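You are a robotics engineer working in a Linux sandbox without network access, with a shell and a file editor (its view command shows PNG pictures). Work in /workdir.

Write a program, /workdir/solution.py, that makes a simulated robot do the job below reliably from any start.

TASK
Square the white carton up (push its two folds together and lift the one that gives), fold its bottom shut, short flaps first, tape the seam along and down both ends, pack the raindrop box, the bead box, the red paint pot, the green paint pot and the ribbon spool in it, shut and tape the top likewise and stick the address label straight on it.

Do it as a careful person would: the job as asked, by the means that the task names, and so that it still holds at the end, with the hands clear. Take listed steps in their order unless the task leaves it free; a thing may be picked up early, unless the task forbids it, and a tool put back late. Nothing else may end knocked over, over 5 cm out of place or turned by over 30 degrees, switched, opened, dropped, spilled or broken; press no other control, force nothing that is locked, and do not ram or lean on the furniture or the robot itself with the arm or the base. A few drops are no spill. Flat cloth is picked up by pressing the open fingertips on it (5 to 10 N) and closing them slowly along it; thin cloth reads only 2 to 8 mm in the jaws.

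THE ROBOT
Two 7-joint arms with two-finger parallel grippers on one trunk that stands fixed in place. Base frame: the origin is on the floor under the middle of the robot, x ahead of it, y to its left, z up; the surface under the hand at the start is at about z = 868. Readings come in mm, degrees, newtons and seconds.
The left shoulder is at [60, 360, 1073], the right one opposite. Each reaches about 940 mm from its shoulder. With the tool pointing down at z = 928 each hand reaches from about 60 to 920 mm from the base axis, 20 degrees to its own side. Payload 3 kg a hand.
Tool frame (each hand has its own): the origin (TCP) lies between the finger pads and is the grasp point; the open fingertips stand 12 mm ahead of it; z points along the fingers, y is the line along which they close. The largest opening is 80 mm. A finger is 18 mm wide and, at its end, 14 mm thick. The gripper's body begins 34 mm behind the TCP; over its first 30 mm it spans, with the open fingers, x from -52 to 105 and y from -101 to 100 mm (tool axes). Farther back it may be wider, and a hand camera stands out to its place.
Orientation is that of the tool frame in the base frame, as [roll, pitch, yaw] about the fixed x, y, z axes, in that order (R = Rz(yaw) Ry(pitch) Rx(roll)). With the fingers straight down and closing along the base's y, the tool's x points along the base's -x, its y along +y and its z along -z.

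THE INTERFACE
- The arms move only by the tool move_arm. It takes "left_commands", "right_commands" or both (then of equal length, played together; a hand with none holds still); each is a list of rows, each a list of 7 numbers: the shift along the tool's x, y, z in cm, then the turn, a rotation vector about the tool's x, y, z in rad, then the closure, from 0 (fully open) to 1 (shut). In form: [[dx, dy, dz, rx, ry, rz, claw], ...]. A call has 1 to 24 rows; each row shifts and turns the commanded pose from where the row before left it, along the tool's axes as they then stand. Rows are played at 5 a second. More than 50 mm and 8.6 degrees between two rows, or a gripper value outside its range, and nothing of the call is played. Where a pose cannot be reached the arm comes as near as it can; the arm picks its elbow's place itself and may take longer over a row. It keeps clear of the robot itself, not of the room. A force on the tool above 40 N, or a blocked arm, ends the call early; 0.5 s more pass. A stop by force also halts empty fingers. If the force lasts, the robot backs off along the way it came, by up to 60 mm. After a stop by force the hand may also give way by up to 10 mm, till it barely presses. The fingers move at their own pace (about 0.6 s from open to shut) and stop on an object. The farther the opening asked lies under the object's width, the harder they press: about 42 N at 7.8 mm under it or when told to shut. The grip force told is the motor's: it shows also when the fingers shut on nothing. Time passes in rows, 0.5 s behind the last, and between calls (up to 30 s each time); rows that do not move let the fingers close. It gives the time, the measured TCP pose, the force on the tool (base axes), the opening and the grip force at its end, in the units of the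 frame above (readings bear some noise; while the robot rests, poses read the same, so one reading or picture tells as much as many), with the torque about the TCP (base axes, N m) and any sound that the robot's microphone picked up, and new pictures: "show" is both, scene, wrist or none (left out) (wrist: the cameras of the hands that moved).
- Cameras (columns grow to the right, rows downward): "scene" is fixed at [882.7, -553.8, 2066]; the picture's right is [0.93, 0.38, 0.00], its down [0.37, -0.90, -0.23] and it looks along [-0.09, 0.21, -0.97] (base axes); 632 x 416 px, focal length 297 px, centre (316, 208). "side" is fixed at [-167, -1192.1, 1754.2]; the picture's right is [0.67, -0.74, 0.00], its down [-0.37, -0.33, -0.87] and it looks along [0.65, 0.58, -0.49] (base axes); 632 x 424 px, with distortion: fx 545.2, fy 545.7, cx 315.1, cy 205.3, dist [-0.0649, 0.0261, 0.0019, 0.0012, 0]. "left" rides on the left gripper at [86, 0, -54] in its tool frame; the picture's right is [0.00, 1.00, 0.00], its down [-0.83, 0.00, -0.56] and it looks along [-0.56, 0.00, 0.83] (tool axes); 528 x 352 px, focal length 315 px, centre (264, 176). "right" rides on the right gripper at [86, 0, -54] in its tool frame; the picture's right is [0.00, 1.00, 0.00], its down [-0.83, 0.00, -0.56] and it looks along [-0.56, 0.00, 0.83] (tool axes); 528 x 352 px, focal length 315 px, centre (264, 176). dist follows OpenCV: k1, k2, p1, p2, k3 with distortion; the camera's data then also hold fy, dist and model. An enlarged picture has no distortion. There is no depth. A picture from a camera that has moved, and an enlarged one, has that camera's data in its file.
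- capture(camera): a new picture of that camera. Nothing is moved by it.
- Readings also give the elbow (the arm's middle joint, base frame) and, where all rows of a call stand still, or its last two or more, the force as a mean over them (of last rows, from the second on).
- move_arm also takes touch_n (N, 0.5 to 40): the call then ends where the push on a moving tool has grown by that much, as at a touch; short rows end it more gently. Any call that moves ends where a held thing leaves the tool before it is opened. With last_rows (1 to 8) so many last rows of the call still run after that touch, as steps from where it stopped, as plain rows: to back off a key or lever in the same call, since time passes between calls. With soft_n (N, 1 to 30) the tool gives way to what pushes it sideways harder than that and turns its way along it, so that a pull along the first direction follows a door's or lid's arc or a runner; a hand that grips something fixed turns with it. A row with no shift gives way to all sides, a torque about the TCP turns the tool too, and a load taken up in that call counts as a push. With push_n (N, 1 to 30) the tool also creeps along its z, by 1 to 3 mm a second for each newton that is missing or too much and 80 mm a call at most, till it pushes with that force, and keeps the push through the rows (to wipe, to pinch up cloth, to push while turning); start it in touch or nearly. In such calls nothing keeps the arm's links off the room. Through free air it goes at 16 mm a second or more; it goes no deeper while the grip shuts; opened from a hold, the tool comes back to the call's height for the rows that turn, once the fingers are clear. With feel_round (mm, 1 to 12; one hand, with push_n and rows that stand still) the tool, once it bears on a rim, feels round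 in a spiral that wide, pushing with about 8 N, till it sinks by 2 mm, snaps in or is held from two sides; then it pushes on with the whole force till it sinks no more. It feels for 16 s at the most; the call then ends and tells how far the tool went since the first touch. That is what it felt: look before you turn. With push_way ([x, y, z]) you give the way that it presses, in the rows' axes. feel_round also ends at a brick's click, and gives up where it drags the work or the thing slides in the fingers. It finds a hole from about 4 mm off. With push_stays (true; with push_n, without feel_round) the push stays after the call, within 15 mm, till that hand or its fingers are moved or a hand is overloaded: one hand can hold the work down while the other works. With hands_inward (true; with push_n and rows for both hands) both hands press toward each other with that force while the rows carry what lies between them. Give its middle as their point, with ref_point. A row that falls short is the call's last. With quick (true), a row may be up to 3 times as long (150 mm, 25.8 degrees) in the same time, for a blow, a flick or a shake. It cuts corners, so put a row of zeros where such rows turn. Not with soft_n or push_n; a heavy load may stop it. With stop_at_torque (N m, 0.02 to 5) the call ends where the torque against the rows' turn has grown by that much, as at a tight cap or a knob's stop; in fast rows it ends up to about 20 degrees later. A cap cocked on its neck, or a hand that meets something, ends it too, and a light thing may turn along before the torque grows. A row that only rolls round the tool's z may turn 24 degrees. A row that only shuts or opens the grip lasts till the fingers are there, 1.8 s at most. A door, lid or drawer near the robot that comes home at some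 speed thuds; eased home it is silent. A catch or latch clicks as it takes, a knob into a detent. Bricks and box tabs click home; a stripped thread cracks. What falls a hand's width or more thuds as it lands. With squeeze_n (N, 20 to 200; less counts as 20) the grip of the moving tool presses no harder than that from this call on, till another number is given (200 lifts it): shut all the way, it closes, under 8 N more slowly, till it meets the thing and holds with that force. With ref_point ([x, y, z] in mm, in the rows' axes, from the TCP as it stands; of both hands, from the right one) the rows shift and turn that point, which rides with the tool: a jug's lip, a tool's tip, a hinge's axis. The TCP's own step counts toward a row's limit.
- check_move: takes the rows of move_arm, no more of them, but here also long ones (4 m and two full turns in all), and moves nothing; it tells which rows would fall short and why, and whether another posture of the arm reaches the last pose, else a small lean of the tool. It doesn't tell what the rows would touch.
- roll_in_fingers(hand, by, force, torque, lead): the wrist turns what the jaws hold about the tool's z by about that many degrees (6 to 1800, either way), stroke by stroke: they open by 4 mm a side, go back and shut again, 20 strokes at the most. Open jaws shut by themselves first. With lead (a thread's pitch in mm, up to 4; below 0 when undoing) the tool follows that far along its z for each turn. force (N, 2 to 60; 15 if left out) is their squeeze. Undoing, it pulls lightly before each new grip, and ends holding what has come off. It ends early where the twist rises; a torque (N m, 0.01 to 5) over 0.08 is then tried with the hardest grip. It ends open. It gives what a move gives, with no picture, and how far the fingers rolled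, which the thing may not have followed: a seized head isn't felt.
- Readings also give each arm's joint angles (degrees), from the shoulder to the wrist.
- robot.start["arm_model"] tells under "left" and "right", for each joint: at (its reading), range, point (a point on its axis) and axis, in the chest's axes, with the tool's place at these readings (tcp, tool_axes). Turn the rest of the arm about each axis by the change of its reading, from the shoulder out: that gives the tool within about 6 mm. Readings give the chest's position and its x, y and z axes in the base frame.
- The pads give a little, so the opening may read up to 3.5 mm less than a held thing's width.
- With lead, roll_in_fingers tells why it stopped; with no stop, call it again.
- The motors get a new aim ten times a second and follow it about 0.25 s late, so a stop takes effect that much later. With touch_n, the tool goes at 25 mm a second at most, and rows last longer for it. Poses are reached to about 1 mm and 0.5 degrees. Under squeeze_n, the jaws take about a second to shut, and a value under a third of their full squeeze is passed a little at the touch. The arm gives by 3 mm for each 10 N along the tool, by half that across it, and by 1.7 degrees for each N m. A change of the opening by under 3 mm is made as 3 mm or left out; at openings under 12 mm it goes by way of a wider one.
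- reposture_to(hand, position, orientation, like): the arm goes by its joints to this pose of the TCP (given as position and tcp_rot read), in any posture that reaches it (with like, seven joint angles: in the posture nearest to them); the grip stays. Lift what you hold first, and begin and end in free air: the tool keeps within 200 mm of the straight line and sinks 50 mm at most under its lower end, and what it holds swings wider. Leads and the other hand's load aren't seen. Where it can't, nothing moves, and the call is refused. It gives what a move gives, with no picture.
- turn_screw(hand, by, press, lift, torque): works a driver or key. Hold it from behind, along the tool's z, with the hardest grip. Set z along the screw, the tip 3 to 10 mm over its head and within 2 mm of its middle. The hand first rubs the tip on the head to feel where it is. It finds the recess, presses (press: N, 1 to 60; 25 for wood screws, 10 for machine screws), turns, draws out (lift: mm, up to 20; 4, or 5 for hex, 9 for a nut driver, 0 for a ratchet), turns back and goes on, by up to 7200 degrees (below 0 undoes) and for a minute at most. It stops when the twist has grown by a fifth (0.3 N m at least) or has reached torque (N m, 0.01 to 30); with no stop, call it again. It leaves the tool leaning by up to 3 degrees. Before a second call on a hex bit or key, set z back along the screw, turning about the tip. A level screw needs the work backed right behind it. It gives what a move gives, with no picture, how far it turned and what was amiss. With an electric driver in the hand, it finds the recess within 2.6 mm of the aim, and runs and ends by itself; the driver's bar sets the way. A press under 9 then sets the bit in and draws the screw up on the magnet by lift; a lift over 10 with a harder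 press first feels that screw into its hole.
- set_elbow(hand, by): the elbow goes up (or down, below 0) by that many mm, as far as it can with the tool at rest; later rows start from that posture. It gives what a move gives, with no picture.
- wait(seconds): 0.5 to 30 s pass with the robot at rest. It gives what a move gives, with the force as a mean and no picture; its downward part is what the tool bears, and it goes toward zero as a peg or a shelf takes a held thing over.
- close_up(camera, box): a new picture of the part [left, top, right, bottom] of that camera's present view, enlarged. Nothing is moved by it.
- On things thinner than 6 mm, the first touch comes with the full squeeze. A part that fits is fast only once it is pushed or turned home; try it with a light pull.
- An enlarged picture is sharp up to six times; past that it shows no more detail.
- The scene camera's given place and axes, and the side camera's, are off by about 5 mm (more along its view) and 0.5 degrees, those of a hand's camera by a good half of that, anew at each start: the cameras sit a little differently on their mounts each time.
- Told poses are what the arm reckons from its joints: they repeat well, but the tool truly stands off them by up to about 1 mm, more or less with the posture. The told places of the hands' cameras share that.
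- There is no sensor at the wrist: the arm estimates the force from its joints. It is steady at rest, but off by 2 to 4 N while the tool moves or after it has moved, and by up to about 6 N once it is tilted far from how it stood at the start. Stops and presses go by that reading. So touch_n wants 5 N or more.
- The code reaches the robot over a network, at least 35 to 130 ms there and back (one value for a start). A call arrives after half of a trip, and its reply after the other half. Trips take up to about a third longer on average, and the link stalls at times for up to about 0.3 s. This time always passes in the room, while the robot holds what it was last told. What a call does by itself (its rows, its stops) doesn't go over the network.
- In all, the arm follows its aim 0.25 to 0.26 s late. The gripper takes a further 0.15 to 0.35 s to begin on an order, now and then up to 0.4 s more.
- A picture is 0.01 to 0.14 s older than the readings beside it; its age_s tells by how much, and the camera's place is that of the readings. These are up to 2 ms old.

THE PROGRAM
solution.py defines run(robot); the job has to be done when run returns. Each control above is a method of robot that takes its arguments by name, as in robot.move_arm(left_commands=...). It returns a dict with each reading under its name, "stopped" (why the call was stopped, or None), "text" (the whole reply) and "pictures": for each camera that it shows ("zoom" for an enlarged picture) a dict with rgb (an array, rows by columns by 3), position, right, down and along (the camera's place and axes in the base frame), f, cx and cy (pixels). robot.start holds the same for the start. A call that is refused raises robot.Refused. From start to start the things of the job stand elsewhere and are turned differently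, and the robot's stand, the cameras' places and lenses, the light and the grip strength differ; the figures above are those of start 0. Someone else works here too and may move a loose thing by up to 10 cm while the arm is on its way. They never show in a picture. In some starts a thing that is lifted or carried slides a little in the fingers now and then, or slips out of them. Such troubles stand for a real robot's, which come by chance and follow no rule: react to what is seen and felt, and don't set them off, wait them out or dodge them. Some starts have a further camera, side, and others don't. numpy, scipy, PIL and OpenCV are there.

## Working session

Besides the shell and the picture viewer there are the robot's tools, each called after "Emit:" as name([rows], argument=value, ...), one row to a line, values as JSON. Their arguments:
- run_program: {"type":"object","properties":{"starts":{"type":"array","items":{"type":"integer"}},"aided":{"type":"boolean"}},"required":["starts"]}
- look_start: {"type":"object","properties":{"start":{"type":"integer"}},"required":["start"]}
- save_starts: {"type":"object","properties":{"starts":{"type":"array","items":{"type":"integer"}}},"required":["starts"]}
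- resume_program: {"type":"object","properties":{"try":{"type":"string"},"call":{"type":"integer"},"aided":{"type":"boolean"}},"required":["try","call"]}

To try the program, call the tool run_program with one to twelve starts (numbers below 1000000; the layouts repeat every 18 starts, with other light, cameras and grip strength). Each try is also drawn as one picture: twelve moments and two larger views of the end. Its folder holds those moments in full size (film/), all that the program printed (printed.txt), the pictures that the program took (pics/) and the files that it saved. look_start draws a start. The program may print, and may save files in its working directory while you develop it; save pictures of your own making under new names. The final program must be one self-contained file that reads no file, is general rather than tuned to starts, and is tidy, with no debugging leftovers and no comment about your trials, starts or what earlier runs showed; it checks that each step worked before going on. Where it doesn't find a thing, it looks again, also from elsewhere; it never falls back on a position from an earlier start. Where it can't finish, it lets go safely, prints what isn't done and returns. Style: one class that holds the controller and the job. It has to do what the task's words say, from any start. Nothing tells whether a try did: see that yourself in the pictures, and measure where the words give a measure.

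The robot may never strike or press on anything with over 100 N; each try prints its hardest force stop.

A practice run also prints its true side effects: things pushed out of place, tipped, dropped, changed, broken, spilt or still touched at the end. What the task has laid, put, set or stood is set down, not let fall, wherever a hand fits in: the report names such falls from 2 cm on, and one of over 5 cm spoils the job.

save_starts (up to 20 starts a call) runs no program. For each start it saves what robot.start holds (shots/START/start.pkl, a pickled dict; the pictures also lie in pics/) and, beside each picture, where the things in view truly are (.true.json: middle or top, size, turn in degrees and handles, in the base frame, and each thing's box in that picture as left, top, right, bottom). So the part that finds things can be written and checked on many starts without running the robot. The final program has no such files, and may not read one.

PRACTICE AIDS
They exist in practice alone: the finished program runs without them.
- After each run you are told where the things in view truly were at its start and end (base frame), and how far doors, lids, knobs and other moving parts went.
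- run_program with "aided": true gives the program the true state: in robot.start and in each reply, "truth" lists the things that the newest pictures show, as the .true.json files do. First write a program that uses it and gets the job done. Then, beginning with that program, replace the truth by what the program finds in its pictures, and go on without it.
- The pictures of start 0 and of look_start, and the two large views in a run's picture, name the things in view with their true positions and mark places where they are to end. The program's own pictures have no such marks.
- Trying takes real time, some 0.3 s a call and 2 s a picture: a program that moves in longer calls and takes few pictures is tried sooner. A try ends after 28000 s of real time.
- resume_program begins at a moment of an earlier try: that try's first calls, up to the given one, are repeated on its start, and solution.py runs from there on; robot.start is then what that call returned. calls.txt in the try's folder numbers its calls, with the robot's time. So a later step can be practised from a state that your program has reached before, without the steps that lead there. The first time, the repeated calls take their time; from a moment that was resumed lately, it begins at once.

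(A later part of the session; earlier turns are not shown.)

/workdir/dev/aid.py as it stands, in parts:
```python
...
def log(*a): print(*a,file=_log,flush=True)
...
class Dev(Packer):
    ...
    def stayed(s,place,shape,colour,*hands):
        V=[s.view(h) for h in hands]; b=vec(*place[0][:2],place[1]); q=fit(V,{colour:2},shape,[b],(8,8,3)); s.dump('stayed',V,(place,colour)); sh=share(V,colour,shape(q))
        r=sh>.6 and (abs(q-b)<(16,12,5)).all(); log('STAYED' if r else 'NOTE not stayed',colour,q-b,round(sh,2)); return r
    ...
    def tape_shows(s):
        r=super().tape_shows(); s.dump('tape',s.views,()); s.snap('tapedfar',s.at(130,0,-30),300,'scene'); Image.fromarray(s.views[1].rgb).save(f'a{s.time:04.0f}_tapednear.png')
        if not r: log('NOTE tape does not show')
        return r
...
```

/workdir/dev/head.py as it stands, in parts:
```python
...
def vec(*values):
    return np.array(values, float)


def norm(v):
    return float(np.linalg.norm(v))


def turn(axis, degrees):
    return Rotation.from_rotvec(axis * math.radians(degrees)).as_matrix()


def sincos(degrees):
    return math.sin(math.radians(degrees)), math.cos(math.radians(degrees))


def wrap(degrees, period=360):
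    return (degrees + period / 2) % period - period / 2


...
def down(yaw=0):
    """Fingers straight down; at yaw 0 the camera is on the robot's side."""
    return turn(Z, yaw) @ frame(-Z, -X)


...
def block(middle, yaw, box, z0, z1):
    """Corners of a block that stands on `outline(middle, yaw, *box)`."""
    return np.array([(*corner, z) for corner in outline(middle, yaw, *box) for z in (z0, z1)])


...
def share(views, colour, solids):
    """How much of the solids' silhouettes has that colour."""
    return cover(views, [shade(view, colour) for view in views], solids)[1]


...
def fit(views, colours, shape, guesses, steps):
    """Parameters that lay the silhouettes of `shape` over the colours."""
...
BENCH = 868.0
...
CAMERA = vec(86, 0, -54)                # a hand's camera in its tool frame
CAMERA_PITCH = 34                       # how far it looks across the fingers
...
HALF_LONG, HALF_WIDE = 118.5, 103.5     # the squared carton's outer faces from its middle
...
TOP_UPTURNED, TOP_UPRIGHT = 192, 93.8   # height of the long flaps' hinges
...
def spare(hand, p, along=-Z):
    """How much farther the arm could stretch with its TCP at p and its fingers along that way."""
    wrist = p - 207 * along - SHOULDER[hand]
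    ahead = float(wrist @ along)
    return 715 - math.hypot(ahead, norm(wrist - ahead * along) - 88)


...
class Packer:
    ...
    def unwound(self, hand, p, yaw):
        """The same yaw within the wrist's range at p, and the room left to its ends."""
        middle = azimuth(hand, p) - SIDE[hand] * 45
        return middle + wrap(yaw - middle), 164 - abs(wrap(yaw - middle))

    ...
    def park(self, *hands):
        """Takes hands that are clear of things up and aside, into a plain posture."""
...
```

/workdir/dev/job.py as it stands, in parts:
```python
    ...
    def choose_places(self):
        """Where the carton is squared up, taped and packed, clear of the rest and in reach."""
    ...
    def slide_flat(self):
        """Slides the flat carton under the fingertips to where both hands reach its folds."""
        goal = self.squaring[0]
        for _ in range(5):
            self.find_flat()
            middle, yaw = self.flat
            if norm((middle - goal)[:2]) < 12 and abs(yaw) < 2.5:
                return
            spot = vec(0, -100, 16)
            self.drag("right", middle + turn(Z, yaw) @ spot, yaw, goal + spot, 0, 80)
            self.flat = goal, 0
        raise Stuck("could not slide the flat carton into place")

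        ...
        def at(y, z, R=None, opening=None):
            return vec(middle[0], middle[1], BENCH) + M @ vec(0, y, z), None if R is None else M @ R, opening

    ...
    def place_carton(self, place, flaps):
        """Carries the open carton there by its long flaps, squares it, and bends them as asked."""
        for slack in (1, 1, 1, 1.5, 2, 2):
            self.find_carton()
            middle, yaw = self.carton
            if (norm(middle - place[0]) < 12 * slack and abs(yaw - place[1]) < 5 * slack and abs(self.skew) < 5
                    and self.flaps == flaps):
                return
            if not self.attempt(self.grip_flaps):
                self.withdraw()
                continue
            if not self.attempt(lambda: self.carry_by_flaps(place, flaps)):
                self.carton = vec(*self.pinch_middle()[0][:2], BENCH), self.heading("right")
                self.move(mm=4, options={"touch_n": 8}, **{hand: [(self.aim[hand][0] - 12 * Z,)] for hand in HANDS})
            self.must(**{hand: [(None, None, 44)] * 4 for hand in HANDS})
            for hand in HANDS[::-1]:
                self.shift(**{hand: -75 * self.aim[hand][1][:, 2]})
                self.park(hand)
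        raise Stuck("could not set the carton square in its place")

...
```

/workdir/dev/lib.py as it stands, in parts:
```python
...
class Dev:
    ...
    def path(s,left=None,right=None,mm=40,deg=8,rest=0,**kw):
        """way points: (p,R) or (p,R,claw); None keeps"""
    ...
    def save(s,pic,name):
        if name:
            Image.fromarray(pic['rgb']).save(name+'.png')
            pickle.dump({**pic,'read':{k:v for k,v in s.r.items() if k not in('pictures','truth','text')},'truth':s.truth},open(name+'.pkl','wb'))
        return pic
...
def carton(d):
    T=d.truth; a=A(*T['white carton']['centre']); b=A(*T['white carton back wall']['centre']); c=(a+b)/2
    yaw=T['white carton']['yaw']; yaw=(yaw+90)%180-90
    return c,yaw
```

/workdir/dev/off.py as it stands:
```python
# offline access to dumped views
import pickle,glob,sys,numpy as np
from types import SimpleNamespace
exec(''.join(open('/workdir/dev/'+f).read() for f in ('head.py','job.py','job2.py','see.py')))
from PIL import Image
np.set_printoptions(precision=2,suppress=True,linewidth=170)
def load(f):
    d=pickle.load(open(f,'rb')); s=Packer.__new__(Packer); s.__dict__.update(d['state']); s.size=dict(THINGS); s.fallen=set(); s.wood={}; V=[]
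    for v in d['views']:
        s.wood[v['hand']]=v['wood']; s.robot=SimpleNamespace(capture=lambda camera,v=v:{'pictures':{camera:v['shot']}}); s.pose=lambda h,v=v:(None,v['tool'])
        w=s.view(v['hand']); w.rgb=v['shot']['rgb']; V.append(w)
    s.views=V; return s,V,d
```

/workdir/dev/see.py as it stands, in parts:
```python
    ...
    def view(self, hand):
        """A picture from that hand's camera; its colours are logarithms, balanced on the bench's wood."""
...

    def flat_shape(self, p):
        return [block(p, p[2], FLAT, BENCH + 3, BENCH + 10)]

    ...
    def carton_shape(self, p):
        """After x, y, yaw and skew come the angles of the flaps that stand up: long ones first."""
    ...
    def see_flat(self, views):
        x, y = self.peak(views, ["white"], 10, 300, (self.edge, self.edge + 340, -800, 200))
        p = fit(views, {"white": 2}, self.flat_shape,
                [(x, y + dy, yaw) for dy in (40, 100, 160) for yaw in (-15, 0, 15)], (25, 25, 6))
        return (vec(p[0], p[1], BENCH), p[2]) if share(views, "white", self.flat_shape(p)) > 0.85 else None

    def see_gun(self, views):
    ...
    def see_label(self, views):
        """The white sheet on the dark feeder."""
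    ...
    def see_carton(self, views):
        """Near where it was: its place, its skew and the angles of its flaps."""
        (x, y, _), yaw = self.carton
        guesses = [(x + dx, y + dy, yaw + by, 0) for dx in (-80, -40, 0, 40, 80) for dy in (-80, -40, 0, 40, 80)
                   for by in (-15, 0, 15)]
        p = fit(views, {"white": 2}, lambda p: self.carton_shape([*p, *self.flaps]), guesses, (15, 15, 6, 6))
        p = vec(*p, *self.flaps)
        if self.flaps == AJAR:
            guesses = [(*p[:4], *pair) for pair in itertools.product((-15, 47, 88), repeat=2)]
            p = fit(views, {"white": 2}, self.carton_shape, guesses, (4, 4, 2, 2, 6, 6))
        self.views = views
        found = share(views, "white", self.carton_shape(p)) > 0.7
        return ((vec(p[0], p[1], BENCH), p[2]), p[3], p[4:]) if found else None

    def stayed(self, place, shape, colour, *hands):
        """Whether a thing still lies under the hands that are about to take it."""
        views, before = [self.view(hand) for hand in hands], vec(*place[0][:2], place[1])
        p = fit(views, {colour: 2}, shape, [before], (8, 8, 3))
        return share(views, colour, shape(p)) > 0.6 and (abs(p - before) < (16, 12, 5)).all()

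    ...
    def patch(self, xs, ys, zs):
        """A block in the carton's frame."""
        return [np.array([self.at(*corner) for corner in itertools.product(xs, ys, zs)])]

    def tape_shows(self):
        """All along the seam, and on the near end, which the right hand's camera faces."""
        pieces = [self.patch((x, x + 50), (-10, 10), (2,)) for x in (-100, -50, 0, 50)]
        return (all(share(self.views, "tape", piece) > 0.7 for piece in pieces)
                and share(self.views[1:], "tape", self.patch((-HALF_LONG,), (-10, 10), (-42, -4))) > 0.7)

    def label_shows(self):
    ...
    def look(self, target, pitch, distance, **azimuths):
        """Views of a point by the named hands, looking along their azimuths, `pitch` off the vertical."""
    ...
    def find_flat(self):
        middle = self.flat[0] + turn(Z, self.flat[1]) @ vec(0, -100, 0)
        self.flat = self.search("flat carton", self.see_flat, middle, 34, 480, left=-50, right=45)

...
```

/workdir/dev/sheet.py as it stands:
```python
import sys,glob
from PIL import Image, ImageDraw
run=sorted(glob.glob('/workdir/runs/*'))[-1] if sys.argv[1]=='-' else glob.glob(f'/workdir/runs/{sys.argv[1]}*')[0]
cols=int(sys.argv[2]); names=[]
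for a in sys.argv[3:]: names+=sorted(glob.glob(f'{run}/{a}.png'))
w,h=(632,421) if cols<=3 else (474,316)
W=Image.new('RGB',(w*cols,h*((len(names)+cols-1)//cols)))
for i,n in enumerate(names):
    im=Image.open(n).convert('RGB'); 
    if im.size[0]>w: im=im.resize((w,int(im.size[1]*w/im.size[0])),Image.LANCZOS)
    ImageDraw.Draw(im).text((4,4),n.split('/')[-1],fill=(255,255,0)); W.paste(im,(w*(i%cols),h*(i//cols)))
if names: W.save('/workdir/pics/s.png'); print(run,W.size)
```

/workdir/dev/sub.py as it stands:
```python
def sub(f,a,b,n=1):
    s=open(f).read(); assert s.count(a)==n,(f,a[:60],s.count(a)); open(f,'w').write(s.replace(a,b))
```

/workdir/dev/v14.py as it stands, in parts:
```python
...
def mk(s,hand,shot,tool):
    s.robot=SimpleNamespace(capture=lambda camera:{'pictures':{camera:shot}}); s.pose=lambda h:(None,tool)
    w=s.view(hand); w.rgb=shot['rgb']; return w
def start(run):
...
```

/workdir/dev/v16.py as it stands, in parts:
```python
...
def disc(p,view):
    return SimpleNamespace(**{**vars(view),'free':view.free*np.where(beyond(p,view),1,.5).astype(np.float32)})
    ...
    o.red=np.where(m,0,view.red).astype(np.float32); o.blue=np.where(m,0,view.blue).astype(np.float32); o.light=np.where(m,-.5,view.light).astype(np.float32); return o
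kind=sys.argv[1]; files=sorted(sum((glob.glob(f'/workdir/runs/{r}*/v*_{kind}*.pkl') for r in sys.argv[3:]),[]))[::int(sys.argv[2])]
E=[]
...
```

```bash
cd /workdir/dev; cat > ed.py <<'EOF'
from sub import sub
sub('see.py','''    def flat_shape(self, p):''','''    def muted(self, view):
        """The view with half weight on the floor in front of the bench, which may look as white as card."""
        a, b, c = view.axes @ np.cross(vec(self.edge, 0, BENCH) - view.eye, Y)
        rows, columns = np.indices(view.free.shape)
        floor = a * (columns - view.centre[0]) + b * (rows - view.centre[1]) + c * view.focus < 0
        return SimpleNamespace(**{**vars(view), "free": np.where(floor, view.free / 2, view.free)})

    def flat_shape(self, p):''')
sub('see.py','''        p = fit(views, {"white": 2}, self.flat_shape,
''','''        p = fit(map(self.muted, views), {"white": 2}, self.flat_shape,
''')
EOF
cat > v17.py <<'EOF'
import sys,glob
from v16 import beyond,disc
EOF
sed -i 's/^kind=sys.argv\[1\]; files/if __name__!="__main__": sys.argv=["","none","1"]\nkind=sys.argv[1]; files/; s/^E=np.array(E); print(.median/if E: E=np.array(E); print(\x27median/' v16.py
cat > v17.py <<'EOF'
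import sys,glob
args=sys.argv[1:]
from v16 import *
files=sorted(sum((glob.glob(f'/workdir/runs/{r}*/v*_flat*.pkl') for r in ('100','104','110')),[]))
D=[load(f) for f in files]; D=[x for x in D if x[0]['true'][0] is not None and len(x[2])==2]
for a in args:
    gx,gy,z0,z1=map(float,a.split(','))
    E=[];F=[]
    for d,p,V in D:
        c,yaw=d['true']; U=[disc(p,v) for v in V]
        sh=lambda q:[block(q,q[2],(-146-gx,146+gx,-315-gy,115+gy),BENCH+z0,BENCH+z1)]
        q=fit(U,{'white':2},sh,[(c[0]+10,c[1]-10,yaw+3)],(25,25,6))
        (E if c[0]<p.edge+130 else F).append(vec(*(q[:2]-c[:2]),wrap(q[2]-yaw)))
    print(a,'overhang',np.mean(E,0),np.std(E,0),'on bench',np.mean(F,0),np.std(F,0),flush=True)
EOF
(timeout 560 python3 v17.py 0,0,3,10 2,2,3,10 0,3,3,10 > o1.txt 2>&1 &  timeout 560 python3 v17.py 2,2,1,14 0,2,1,15 3,3,3,12 > o2.txt 2>&1; wait); cat o1.txt o2.txt
```

```text
0,0,3,10 overhang [-1.3 -1.1  1.3] [1.5 1.1 0.4] on bench [-3.4 -0.7  0.6] [1.2 1.6 0.3]
2,2,3,10 overhang [-1.8 -0.3  1.1] [1.4 1.  0.4] on bench [-2.8 -0.   0.8] [1.2 1.2 0.3]
0,3,3,10 overhang [-1.6 -0.2  1.3] [1.6 0.9 0.4] on bench [-3.5  0.2  0.7] [1.  1.3 0.3]
2,2,1,14 overhang [-3.3  0.3  1.1] [1.8 0.9 0.5] on bench [-3.   0.5  0.5] [1.2 1.  0.3]
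0,2,1,15 overhang [-4.   0.4  1.2] [1.5 0.9 0.4] on bench [-4.8  0.7  0.8] [1.4 1.1 0.4]
3,3,3,12 overhang [-2.6  0.   1.1] [1.7 1.1 0.5] on bench [-2.1  0.2  0.5] [0.8 1.2 0.4]
```

```bash
cd /workdir/dev; cat > ed.py <<'EOF'
from sub import sub
sub('see.py','''    def flat_shape(self, p):''','''    def floor_muted(self, views):
        """The views with half weight on the floor in front of the bench, which may look as white as card."""
        muted = []
        for view in views:
            a, b, c = view.axes @ np.cross(vec(self.edge, 0, BENCH) - view.eye, Y)
            rows, columns = np.indices(view.free.shape)
            floor = a * (columns - view.centre[0]) + b * (rows - view.centre[1]) + c * view.focus < 0
            muted.append(SimpleNamespace(**{**vars(view), "free": np.where(floor, view.free / 2, view.free)}))
        return muted

    def flat_shape(self, p):''')
sub('see.py','''        p = fit(views, {"white": 2}, self.flat_shape,
''','''        p = fit(self.floor_muted(views), {"white": 2}, self.flat_shape,
''')
sub('see.py','''        (x, y, _), yaw = self.carton
        guesses =''','''        (x, y, _), yaw = self.carton
        muted = self.floor_muted(views)
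        guesses =''')
sub('see.py','''p = fit(views, {"white": 2}, lambda p: self.carton_shape([*p, *self.flaps])''','''p = fit(muted, {"white": 2}, lambda p: self.carton_shape([*p, *self.flaps])''')
sub('see.py','''p = fit(views, {"white": 2}, self.carton_shape, guesses''','''p = fit(muted, {"white": 2}, self.carton_shape, guesses''')
sub('see.py','''p = fit(views, {colour: 2}, shape, [before], (8, 8, 3))''','''p = fit(self.floor_muted(views), {colour: 2}, shape, [before], (8, 8, 3))''')
sub('job.py','''        for _ in range(5):
            self.find_flat()
            middle, yaw = self.flat
            if norm((middle - goal)[:2]) < 12 and abs(yaw) < 2.5:''','''        for slack in (1, 1, 1, 1.5, 2, 2):
            self.find_flat()
            middle, yaw = self.flat
            if norm((middle - goal)[:2]) < 12 * slack and abs(yaw) < 3 * slack:''')
sub('aid.py','''q=fit(V,{colour:2},shape,[b],(8,8,3))''','''q=fit(s.floor_muted(V),{colour:2},shape,[b],(8,8,3))''')
EOF
python3 ed.py; cat > v15.py <<'EOF'
from v14 import *
import os
for run in sys.argv[1:]:
  for d in sorted(glob.glob(f'/workdir/runs/{run}*')):
    r=os.path.basename(d)
    s,P,names,V=start(r)
    s.flat, s.gun, s.label = s.see_flat(V), s.see_gun(V), s.see_label(V); s.choose_places()
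    o=f'{r} edge {s.edge} goal {s.squaring[0][:2]}'
    for a,b in zip(names[6:],names[7:]):
        if a.endswith('left') and b.endswith('right') and int(b.split('_')[0])-int(a.split('_')[0])==1:
            W=[mk(s,*P[a]),mk(s,*P[b])]
            if W[0].eye[2]<1120:
                before=vec(*last[0][:2],last[1]); p=fit(s.floor_muted(W),{'white':2},s.flat_shape,[before],(8,8,3))
                o+=f' stayed {p-before} {share(W,"white",s.flat_shape(p)):.2f}'; break
            last=s.see_flat(W); o+=f' | {vec(*last[0][:2],last[1])}'
    print(o,flush=True)
EOF
(timeout 550 python3 v15.py 115 > o1.txt 2>&1 &  timeout 550 python3 v15.py 111 > o2.txt 2>&1; wait); cat o1.txt o2.txt; cat chk.py
```

```text
115_start7002 edge 522.0 goal [ 622.   -142.54] | [ 707.48 -182.46    0.38] | [ 625.28 -142.38    0.38] stayed [-2.21  0.25 -1.33] 0.98
115_start7004 edge 424.0 goal [ 524.   -242.93] | [ 662.46 -237.32   -8.57] | [ 528.54 -242.04    0.2 ] stayed [-4.56  0.86 -0.83] 0.99
115_start7007 edge 374.0 goal [ 474.   -157.66] | [ 557.57 -240.96    1.66] | [ 481.44 -159.54    0.33] stayed [-5.04 -0.05 -1.34] 0.98
115_start7008 edge 372.0 goal [472.   -72.01] | [ 500.35 -164.31    7.41] | [474.6  -71.79   0.58] stayed [-3.22 -0.14 -1.18] 0.98
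115_start7010 edge 374.0 goal [ 474.   -243.78] | [ 562.84 -281.85    0.2 ] | [ 565.52 -281.96    0.32] | [ 562.58 -278.23    1.24] | [ 559.58 -282.21    0.81] | [ 477.97 -242.4     0.84] stayed [-2.28 -0.43 -0.35] 0.98
115_start7011 edge 472.0 goal [ 572.   -138.04] | [ 723.23 -196.95  -13.81] | [ 579.4  -141.05   -0.06] stayed [-3.65  1.17 -1.5 ] 0.99
115_start7013 edge 472.0 goal [572.   -93.43] | [ 659.74 -131.34    0.46] | [575.59 -93.62   0.89] | [656.88 -91.59  -0.25] | [575.05 -94.88   0.84] | [663.73 -91.79  -2.13]
115_start7015 edge 470.0 goal [570.  -45.6] | [655.42 -82.87   1.14] | [573.39 -47.33   0.68] stayed [-0.38  1.21 -1.14] 0.99
115_start7018 edge 422.0 goal [ 522.   -287.66] | [ 659.8  -290.65  -17.44] | [ 526.03 -289.62    0.38] stayed [-3.37  0.22 -1.14] 0.99
115_start7019 edge 422.0 goal [522.   -44.17] | [607.13 -82.53   0.69] | [526.69 -44.67   0.7 ] stayed [-3.07  0.96 -1.02] 0.98
111_start5014 edge 420.0 goal [ 520.   -180.37] | [ 646.37 -263.14   -1.27] | [ 526.05 -181.42    0.25] stayed [-2.33 -0.72 -1.25] 0.99
111_start5015 edge 472.0 goal [572.   -94.49] | [ 656.73 -132.38    0.58] | [574.63 -95.35   0.98] stayed [-3.3   0.05 -1.54] 0.99
111_start5016 edge 522.0 goal [ 622.   -200.19] | [ 720.62 -260.77   -9.13] | [ 627.35 -201.84    0.5 ] stayed [-5.17 -0.09 -1.34] 0.99
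111_start5017 edge 474.0 goal [574.   -43.01] | [659.96 -79.05   0.6 ] | [578.08 -42.63   1.14] stayed [-4.91 -2.66 -1.08] 0.99
111_start5018 edge 422.0 goal [ 522.   -204.25] | [ 584.79 -232.22   -0.94] | [ 529.36 -205.2     0.79] stayed [-3.74  0.05 -1.75] 0.99
111_start5019 edge 474.0 goal [574.   -89.64] | [ 657.6  -176.9     0.35] | [578.18 -89.51   0.93] stayed [-1.92 -0.35 -1.48] 0.98
111_start5020 edge 422.0 goal [ 522.   -283.72] | [ 657.45 -288.99  -17.03] | [ 528.18 -283.34   -0.19] stayed [-2.13 -1.48 -0.39] 0.98
111_start5021 edge 424.0 goal [524.  -43.6] | [ 596.51 -103.2     6.31] | [527.55 -45.6    0.32] stayed [-3.57  0.09 -0.65] 0.98
111_start6013 edge 422.0 goal [ 522.   -154.24] | [ 607.61 -241.83    2.35] | [ 532.45 -157.82   -0.68] stayed [-4.61  0.81 -1.07] 0.99
111_start6016 edge 420.0 goal [ 520.   -217.83] | [ 543.19 -223.56   20.81] | [ 524.82 -218.84    0.92] stayed [-3.52  1.78 -1.38] 0.99
111_start6019 edge 474.0 goal [574.   -94.27] | [ 658.69 -132.79    0.39] | [577.35 -94.26   0.47] stayed [-2.39  0.94 -1.06] 0.98
111_start6021 edge 470.0 goal [ 570.   -134.06] | [ 723.64 -197.72  -13.74] | [ 572.8  -135.05    0.51] | [ 661.14 -134.18   -1.89] | [ 572.55 -136.58    0.33] stayed [-2.16  0.18 -1.  ] 0.99
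# unaided runs: per start: bottom taped (near end), before top folding (bottom's far tail, now near), end (near), end from the scene camera (far end)
import sys,glob,re,os,json,numpy as np,cv2
from PIL import Image,ImageDraw
tiles=[]
runs=[x for a in sys.argv[1:] for x in sorted(glob.glob(f'/workdir/runs/{a}*'))]
for r in runs:
    P=sorted((int(os.path.basename(f).split('_')[0]),os.path.basename(f)[:-4].split('_')[1],f) for f in glob.glob(r+'/pics/*.png'))
    pairs=[i for i in range(1,len(P)) if P[i][1]=='right' and P[i-1][1]=='left' and P[i][0]==P[i-1][0]+1]
    after=[k for k,i in enumerate(pairs) if i>6 and all(P[j][1]=='right' for j in range(i-6,i-1))]
    pick=[pairs[after[0]]] if after else []
    # the pair that follows the packing: first pair after the longest series of left pictures behind the first taping
    best=None
    for k in range(after[0]+2 if after else 1,len(pairs)):
        n=pairs[k]-pairs[k-1]
        if best is None or n>best[0]: best=(n,k)
    pick+=[pairs[min(best[1]+1,len(pairs)-1)],pairs[-1]]
    for i in pick:
        im=Image.open(P[i][2]).convert('RGB').crop((150,0,400,250)).resize((190,190),Image.LANCZOS)
        ImageDraw.Draw(im).text((2,2),r[-4:]+' '+str(P[i][0]),fill=(255,255,0)); tiles.append(im)
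    f=sorted(glob.glob(r+'/film/*.png'))[-1]; im=Image.open(f).convert('RGB'); a=np.asarray(im).astype(float)
    tiles.append(im.crop((300,90,500,290)).resize((190,190),Image.LANCZOS))
n=8; W=Image.new('RGB',(190*n,190*((len(tiles)+n-1)//n)))
for i,t in enumerate(tiles): W.paste(t,(190*(i%n),190*(i//n)))
W.save('/workdir/pics/s.png')
```

```bash
cd /workdir/dev; python3 chk.py 115_start700 115_start7010 115_start7011 115_start7015 115_start7018 115_start7019
```

```text
(no output)
```

View /workdir/pics/s.png

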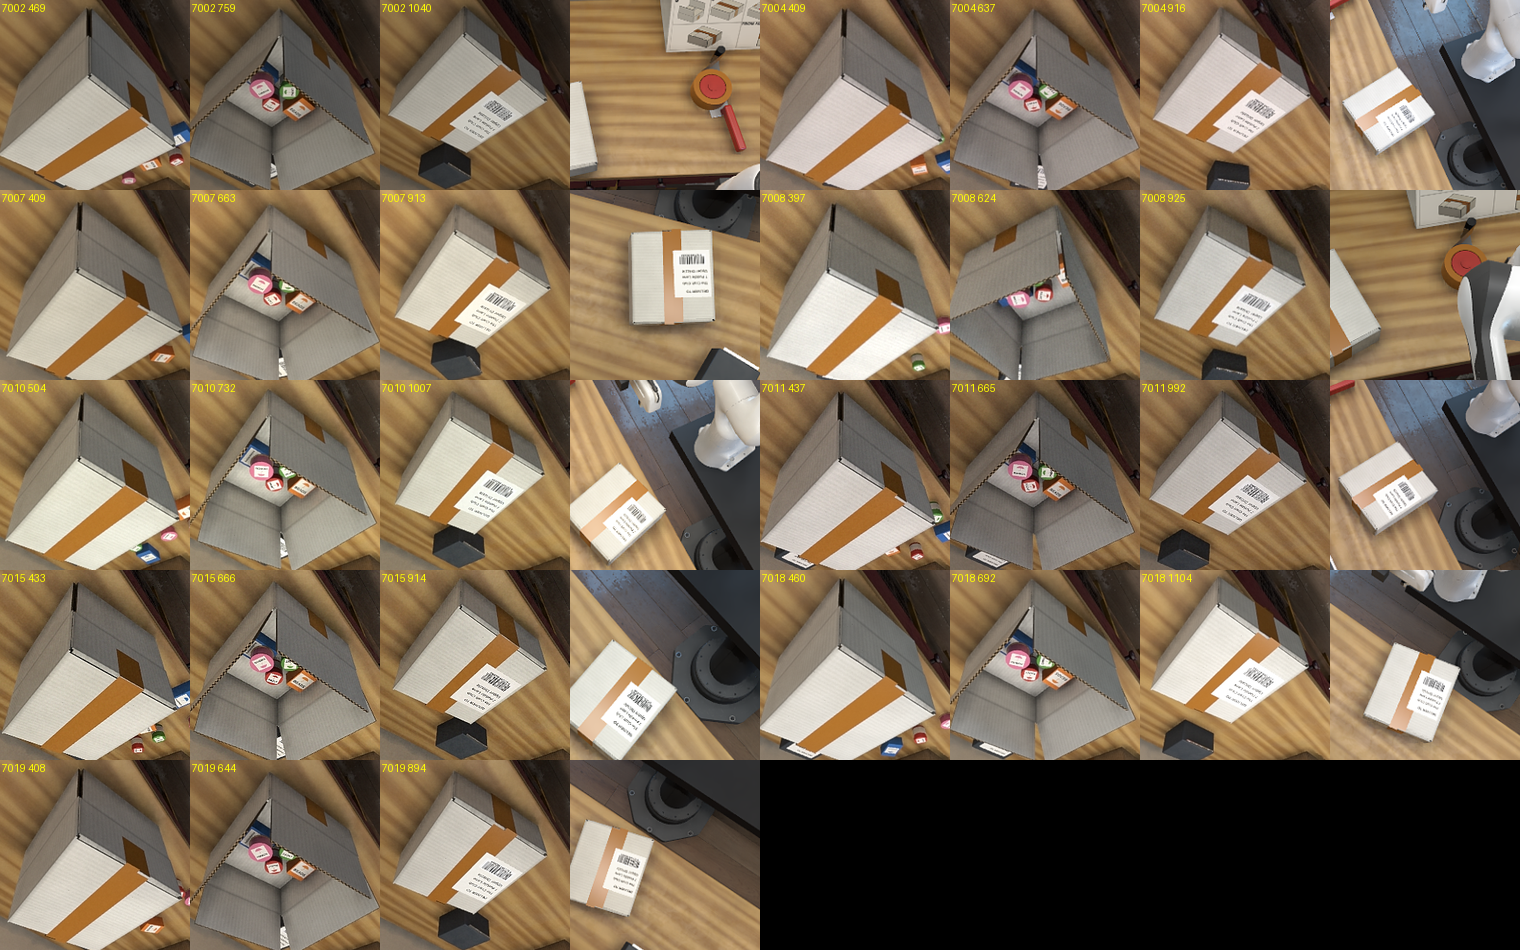

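```bash
cd /workdir/dev; cat ../runs/115_start7010/printed.txt; ls ../runs/115_start7010/pics/*.png | sed 's/.*\///; s/.png//' | sort -n | tr '\n' ' '; echo; cat ../runs/115_start7018/printed.txt; ls ../runs/115_start7018/pics/*.png | sed 's/.*\///; s/.png//' | sort -n | tr '\n' ' '; cat x.py b.py final.py
```

```text
Setback: a flap is jammed
The carton is packed, taped and labelled.
000_left 000_right 000_scene 000_side 006_left 007_right 009_left 010_right 012_left 013_right 016_left 017_right 019_left 020_right 022_left 023_right 027_left 029_left 032_left 034_left 038_left 050_left 057_right 083_left 085_left 089_left 113_left 134_left 138_left 139_right 166_left 167_right 172_left 173_right 231_left 232_right 262_left 263_right 321_left 322_right 326_left 327_right 356_left 357_right 388_left 389_right 392_right 409_right 413_right 418_right 421_right 423_right 425_right 440_right 503_left 504_right 507_right 547_left 549_left 551_left 553_left 555_left 558_left 559_right 584_left 585_right 589_left 608_left 611_left 631_left 635_left 655_left 659_left 678_left 681_left 700_left 704_left 705_right 731_left 732_right 803_left 804_right 807_right 825_right 828_right 833_right 836_right 838_right 840_right 854_right 919_left 920_right 923_right 947_left 948_right 951_left 957_left 1006_left 1007_right 
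Setback: the tape does not stick
The carton is packed, taped and labelled.
000_left 000_right 000_scene 000_side 005_left 006_right 008_left 009_right 012_left 013_right 017_left 019_left 023_left 045_left 048_left 053_right 077_left 080_left 085_right 110_left 113_right 117_right 139_left 143_left 144_right 172_left 173_right 178_left 179_right 239_left 240_right 271_left 272_right 341_left 342_right 345_right 364_right 367_right 373_right 376_right 378_right 380_right 394_right 459_left 460_right 463_right 503_left 505_left 507_left 509_left 511_left 514_left 515_right 542_left 543_right 548_left 566_left 570_left 589_left 593_left 612_left 617_left 635_left 638_left 658_left 662_left 663_right 691_left 692_right 766_left 767_right 770_right 790_right 793_right 798_right 801_right 803_right 805_right 819_right 893_left 894_right 897_left 898_right 901_right 917_right 920_right 925_right 928_right 931_right 933_right 947_right 1011_left 1012_right 1015_right 1042_left 1043_right 1046_left 1052_left 1103_left 1104_right # x.py RUN STAGE BODYFILE : experiment build; the state of STAGE is loaded, then exp(s) runs (for resume_program at any later call)
import sys,glob,base64,py_compile
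run=glob.glob(f'/workdir/runs/{sys.argv[1]}'+('' if '_' in sys.argv[1] else '*'))[0]
state=base64.b64encode(open(f'{run}/state_{sys.argv[2]}.pkl','rb').read()).decode()
src=''.join(open(f).read() for f in ('head.py','job.py','job2.py','see.py','aid.py'))+open(sys.argv[3]).read()
src+=f'''
def run(robot):
    s=Dev(robot); s.__dict__.update(pickle.loads(base64.b64decode({state!r}))); s.reply=robot.wait(seconds=.5); s.settle(*HANDS)
    s.opening={{h:(0 if s.reply[h+"_grip_force"]>5 else s.width(h)) for h in HANDS}}
    try: exp(s)
    except Stuck as e: log('STUCK',e)
'''
open('../solution.py','w').write(src); py_compile.compile('../solution.py',doraise=True)
# usage: b.py KIND UNTIL [run FROM]
import sys,glob,base64,pickle,os,py_compile
kind,until=sys.argv[1:3]; state=None; frm=None
if len(sys.argv)>3:
    run=sorted(glob.glob('/workdir/runs/*'))[-1] if sys.argv[3]=='-' else glob.glob(f'/workdir/runs/{sys.argv[3]}'+('' if '_' in sys.argv[3] else '*'))[0]; frm=sys.argv[4]
    raw=open(f'{run}/state_{frm}.pkl','rb').read(); state=base64.b64encode(raw).decode(); t=pickle.loads(raw)['time']
    n=[int(l.split()[0]) for l in open(run+'/calls.txt') if float(l.split()[1])<=t+.01][-1]; print('resume',os.path.basename(run),n)
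src=''.join(open(f).read() for f in ('head.py','job.py','job2.py','see.py','aid.py','stages.py') if os.path.exists(f))
open('../solution.py','w').write(src+f'KIND={kind}\nUNTIL={until!r}\nFROM={frm!r}\nSTATE={state!r}\n'); py_compile.compile('../solution.py',doraise=True)
# builds the final single file
import py_compile, ast, re
src=''.join(open(f).read() for f in ('head.py','job.py','job2.py','see.py'))
src+='\n\ndef run(robot):\n    Packer(robot).work()\n'
open('../solution.py','w').write(src); py_compile.compile('../solution.py',doraise=True)
for i,l in enumerate(src.splitlines(),1):
    if len(l)>120: print('long',i,len(l))
tree=ast.parse(src)
names=[n.name for n in ast.walk(tree) if isinstance(n,ast.FunctionDef)]
names+=[t.id for n in tree.body if isinstance(n,ast.Assign) for tt in n.targets for t in ast.walk(tt) if isinstance(t,ast.Name)]
for n in names:
    if len(re.findall(r'\b'+n+r'\b',src))<2 and n not in('run','__init__'): print('unused',n)
for f in ast.walk(tree):
    if isinstance(f,ast.FunctionDef):
        st={n.id for n in ast.walk(f) if isinstance(n,ast.Name) and isinstance(n.ctx,ast.Store)}|{a.arg for a in f.args.args}
        ld={n.id for n in ast.walk(f) if isinstance(n,ast.Name) and isinstance(n.ctx,ast.Load)}
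        if st-ld-{'_','self'}: print('unused in',f.name,st-ld-{'_','self'})
print(len(src.splitlines()),'lines')
```

```bash
cd /workdir/dev; python3 sheet.py 115_start7010 4 'pics/26[23]_*' 'pics/32[1267]_*' 'pics/35[67]_*' 'pics/38[89]_*'; sed -n 255,325p ../runs/115_start7010/calls.txt | tr '\n' ';' | sed 's/ s move_arm//g'
```

```text
/workdir/runs/115_start7010 (1896, 948)
255 394.9;256 395.7;257 396.5;258 397.3;259 398.1;260 398.9;261 399.6;262 400.8;263 402.2;264 403.6;265 405.0;266 406.4;267 407.6;268 410.2;269 411.8;270 414.6;271 419.0;272 420.6;273 421.8;274 422.9;275 424.1;276 426.5;277 428.5;278 429.7;279 434.1;280 437.9;281 437.9 s capture;282 438.1 s capture;283 441.8;284 447.5;285 447.6 s capture;286 447.7 s capture;287 451.1;288 454.2;289 456.2;290 459.0;291 463.8;292 465.4;293 466.6;294 468.5;295 469.8;296 471.1;297 474.1;298 475.3;299 476.5;300 481.3;301 482.9;302 484.1;303 485.3;304 486.5;305 487.4;306 488.4;307 501.0 s wait;308 504.6;309 508.2;310 510.0 s reposture_to;311 511.5 s reposture_to;312 515.7;313 515.8 s capture;314 515.9 s capture;315 519.1;316 525.1;317 527.3;318 528.5;319 529.2;320 530.0;321 530.8;322 531.6;323 532.4;324 533.2;325 534.0;
```

View /workdir/pics/s.png

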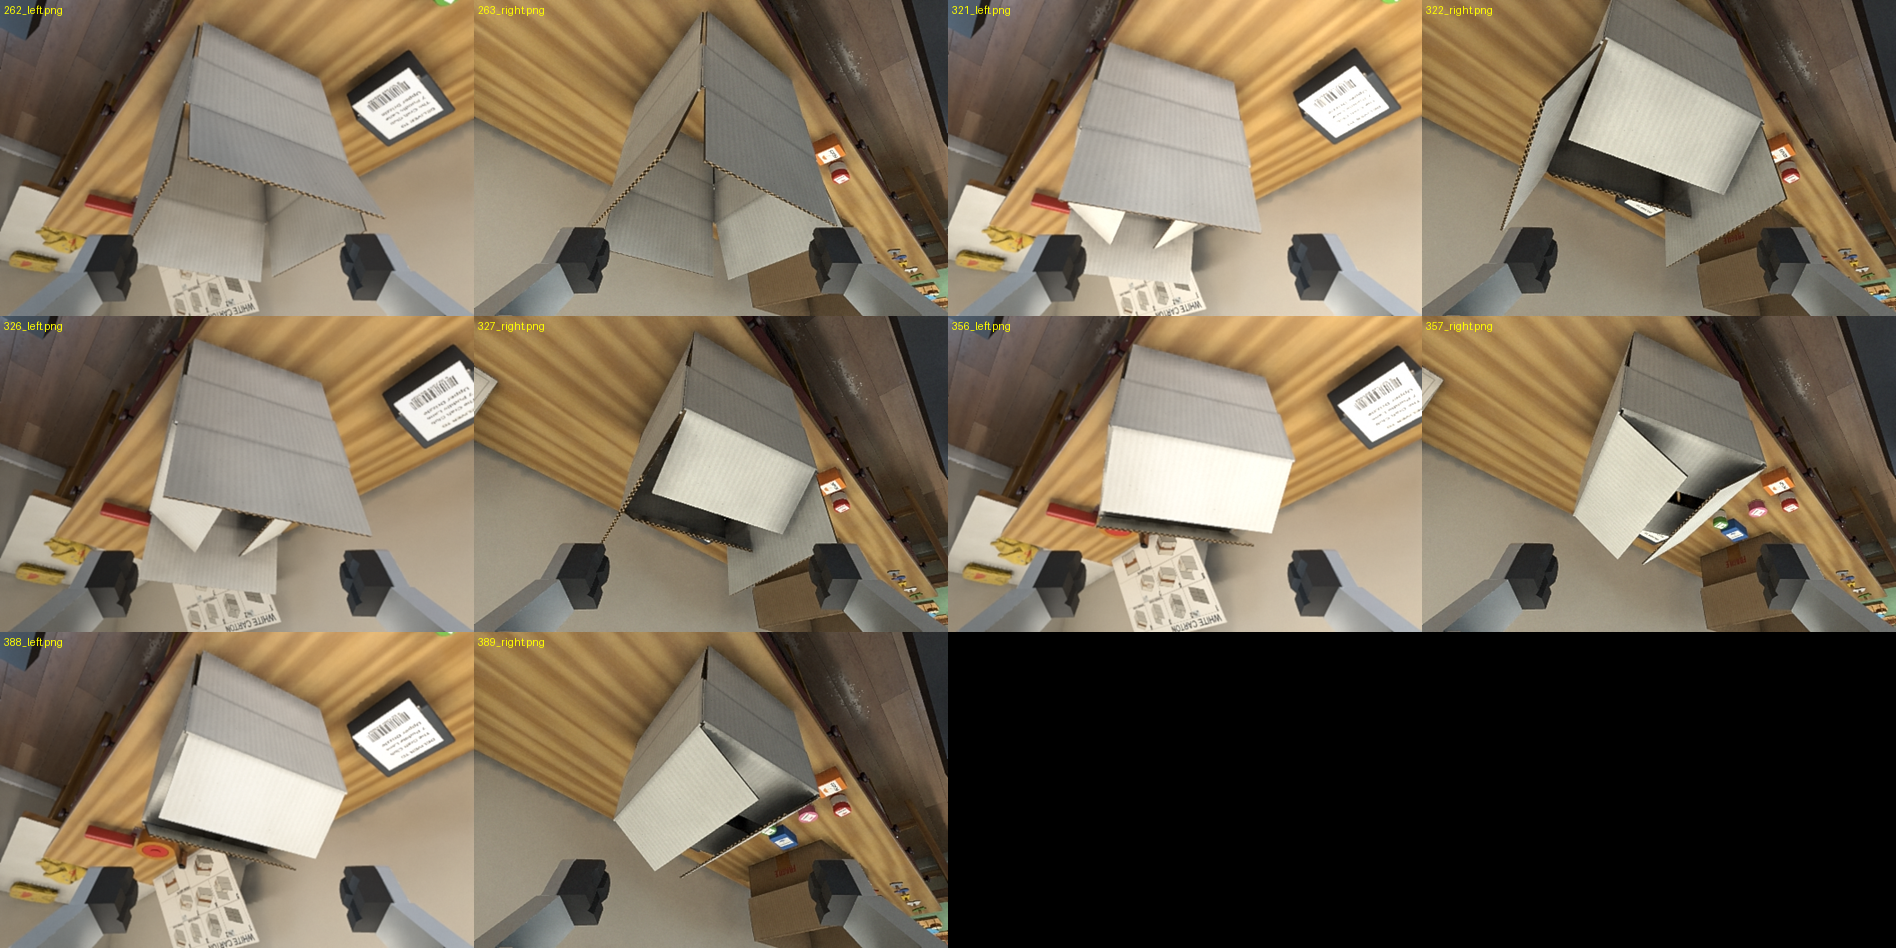

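```bash
cd /workdir/dev; cat > ed.py <<'EOF'
from sub import sub
sub('see.py','''        """All along the seam, and on the near end, which the right hand's camera faces."""
        pieces = [self.patch((x, x + 50), (-10, 10), (2,)) for x in (-100, -50, 0, 50)]
        return (all(share(self.views, "tape", piece) > 0.7 for piece in pieces)
                and share(self.views[1:], "tape", self.patch((-HALF_LONG,), (-10, 10), (-42, -4))) > 0.7)
''','''        """All along the seam, on the near end, which the right hand's camera faces, and on the far one."""
        def on_end(end, views):
            return share(views, "tape", self.patch((end * HALF_LONG,), (-10, 10), (-42, -4))) > 0.7

        pieces = [self.patch((x, x + 50), (-10, 10), (2,)) for x in (-100, -50, 0, 50)]
        if not (all(share(self.views, "tape", piece) > 0.7 for piece in pieces) and on_end(-1, self.views[1:])):
            return False
        behind = self.look(self.at(HALF_LONG, 0, -25), 32, 200, right=self.carton[1] + 180)
        self.park("right")
        return on_end(1, behind)
''')
sub('aid.py','''        if not r: log('NOTE tape does not show')''','''        v=s.lastview; Image.fromarray(v.rgb).save(f'a{s.time:04.0f}_behind.png'); log('NOTE behind',round(share([v],'tape',s.patch((HALF_LONG,),(-10,10),(-42,-4))),2),turn(Z,-s.carton[1])@(v.eye-s.at(HALF_LONG,0,0)))
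        if not r: log('NOTE tape does not show')''')
EOF
python3 ed.py; cat > w7.py <<'EOF'
from off import *
s=Packer.__new__(Packer)
for top in (TOP_UPTURNED,TOP_UPRIGHT):
  for x,y in ((520,-200),(580,-190),(652,-200),(652,-290),(652,-100),(670,-100),(600,-60)):
    s.carton=vec(x,y,BENCH),10+(580-x)/10+(y+190)/25; s.top=top; way=s.carton[1]+180
    o=[]
    for pitch,distance in ((26,200),(32,200),(32,180)):
        M,(a,c)=turn(Z,way),sincos(pitch); R=M@turn(Y,CAMERA_PITCH-pitch-8)@down()
        p=s.at(HALF_LONG,0,-25)-distance*M@vec(a,0,-c)-R@CAMERA
        o.append((int(spare('right',p,R[:,2])),int(s.unwound('right',p,way)[1]),int(p[2]-BENCH-top)))
    print(top,x,y,o)
EOF
python3 w7.py; cat stages.py; cat T
```

```text
192 520 -200 [(118, 31, 100), (83, 31, 99), (101, 31, 82)]
192 580 -190 [(65, 35, 100), (31, 35, 99), (48, 35, 82)]
192 652 -200 [(7, 39, 100), (-26, 39, 99), (-10, 39, 82)]
192 652 -290 [(21, 35, 100), (-12, 35, 99), (3, 35, 82)]
192 652 -100 [(-20, 43, 100), (-54, 43, 99), (-38, 43, 82)]
192 670 -100 [(-35, 44, 100), (-69, 44, 99), (-53, 44, 82)]
192 600 -60 [(4, 42, 100), (-29, 42, 99), (-13, 42, 82)]
93.8 520 -200 [(160, 31, 100), (124, 31, 99), (140, 31, 82)]
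93.8 580 -190 [(104, 35, 100), (68, 35, 99), (83, 35, 82)]
93.8 652 -200 [(42, 39, 100), (7, 39, 99), (22, 39, 82)]
93.8 652 -290 [(57, 35, 100), (22, 35, 99), (36, 35, 82)]
93.8 652 -100 [(12, 43, 100), (-21, 43, 99), (-7, 43, 82)]
93.8 670 -100 [(-2, 44, 100), (-37, 44, 99), (-22, 44, 82)]
93.8 600 -60 [(39, 42, 100), (4, 42, 99), (19, 42, 82)]
def _plan(s): s.survey(); s.choose_places(); log('edge',s.edge,s.left_end,'station',s.station,'square',s.squaring[0],'pack',s.packing[0],'mount',s.mount)
def _pack(s):
    for n in THINGS: s.pack(n)
def _label(s):
    s.put_label_on(); s.dump('labelled',s.views,()); s.snap('label',None,450)
    t=s.truth.get('address label')
    if t: log('label',round(t['yaw']-s.carton[1]+90,1),t['tilt'],t['foot_top_z'],turn(Z,-s.carton[1])@(vec(*t['centre'])-s.at(0,0,0)))
STAGES=[('plan',_plan),('erect',lambda s:s.erect()),('shut',lambda s:s.fold_shut()),('tape',lambda s:s.tape()),('flip',lambda s:s.turn_over()),('aside',lambda s:(s.clear_bench(),s.place_carton(s.packing,OPEN))),('pack',_pack),
 ('shut2',lambda s:s.fold_shut()),('tape2',lambda s:s.tape()),('label',_label)]
#!/usr/bin/env python3
# brief of the last N runs (or of named ones): only large SEE errors, stops, results
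import sys,glob,re,os
runs=sorted(glob.glob('/workdir/runs/*')); a=sys.argv[1:]
runs=runs[-int(a[0]):] if len(a[0])<3 else [r for r in runs if os.path.basename(r)[:3] in a]
for r in runs:
    print('##',os.path.basename(r)); stage=''; seen=set()
    for l in open(r+'/log.txt'):
        l=re.sub(r' +',' ',l.rstrip().replace('np.float64','').replace('array','')).replace('[ ','[').split('|')[0]
        if l.startswith('=='): stage=l.split()[1]; continue
        if l.startswith('SEE'):
            m=re.search(r'\d \[([-\d. ]+)\]',l)
            if m:
                e=[abs(float(x)) for x in m.group(1).split()]
                if max(e[:2])<(12 if stage=='plan' else 6) and e[2]<(8 if stage=='plan' else 2.5): continue
            elif 'no truth' in l and 'gun' in l: continue
        elif not re.search('STOP|SHORT|STUCK|^whole False|^label|^NOTE',l) or 'search.look' in l and 'stretched' in l: continue
        key=re.sub(r'[-\d. ]+','',l)[:45]
        if key in seen and not l.startswith('SEE carton'): continue
        seen.add(key); print(stage,l[:150])
```

```bash
cd /workdir/dev; python3 - <<'EOF'
from sub import sub
sub('see.py','self.look(self.at(HALF_LONG, 0, -25), 32, 200,','self.look(self.at(HALF_LONG + 50, 0, -25), 12, 175,')
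sub('w7.py','((26,200),(32,200),(32,180))','((12,175),)')
sub('w7.py','s.at(HALF_LONG,0,-25)','s.at(HALF_LONG+50,0,-25)')
EOF
python3 w7.py; python3 b.py Dev label
```

```text
192 520 -200 [(173, 31, 72)]
192 580 -190 [(119, 35, 72)]
192 652 -200 [(59, 39, 72)]
192 652 -290 [(74, 35, 72)]
192 652 -100 [(29, 43, 72)]
192 670 -100 [(14, 44, 72)]
192 600 -60 [(55, 42, 72)]
93.8 520 -200 [(208, 31, 72)]
93.8 580 -190 [(151, 35, 72)]
93.8 652 -200 [(88, 39, 72)]
93.8 652 -290 [(103, 35, 72)]
93.8 652 -100 [(57, 43, 72)]
93.8 670 -100 [(41, 44, 72)]
93.8 600 -60 [(85, 42, 72)]
```

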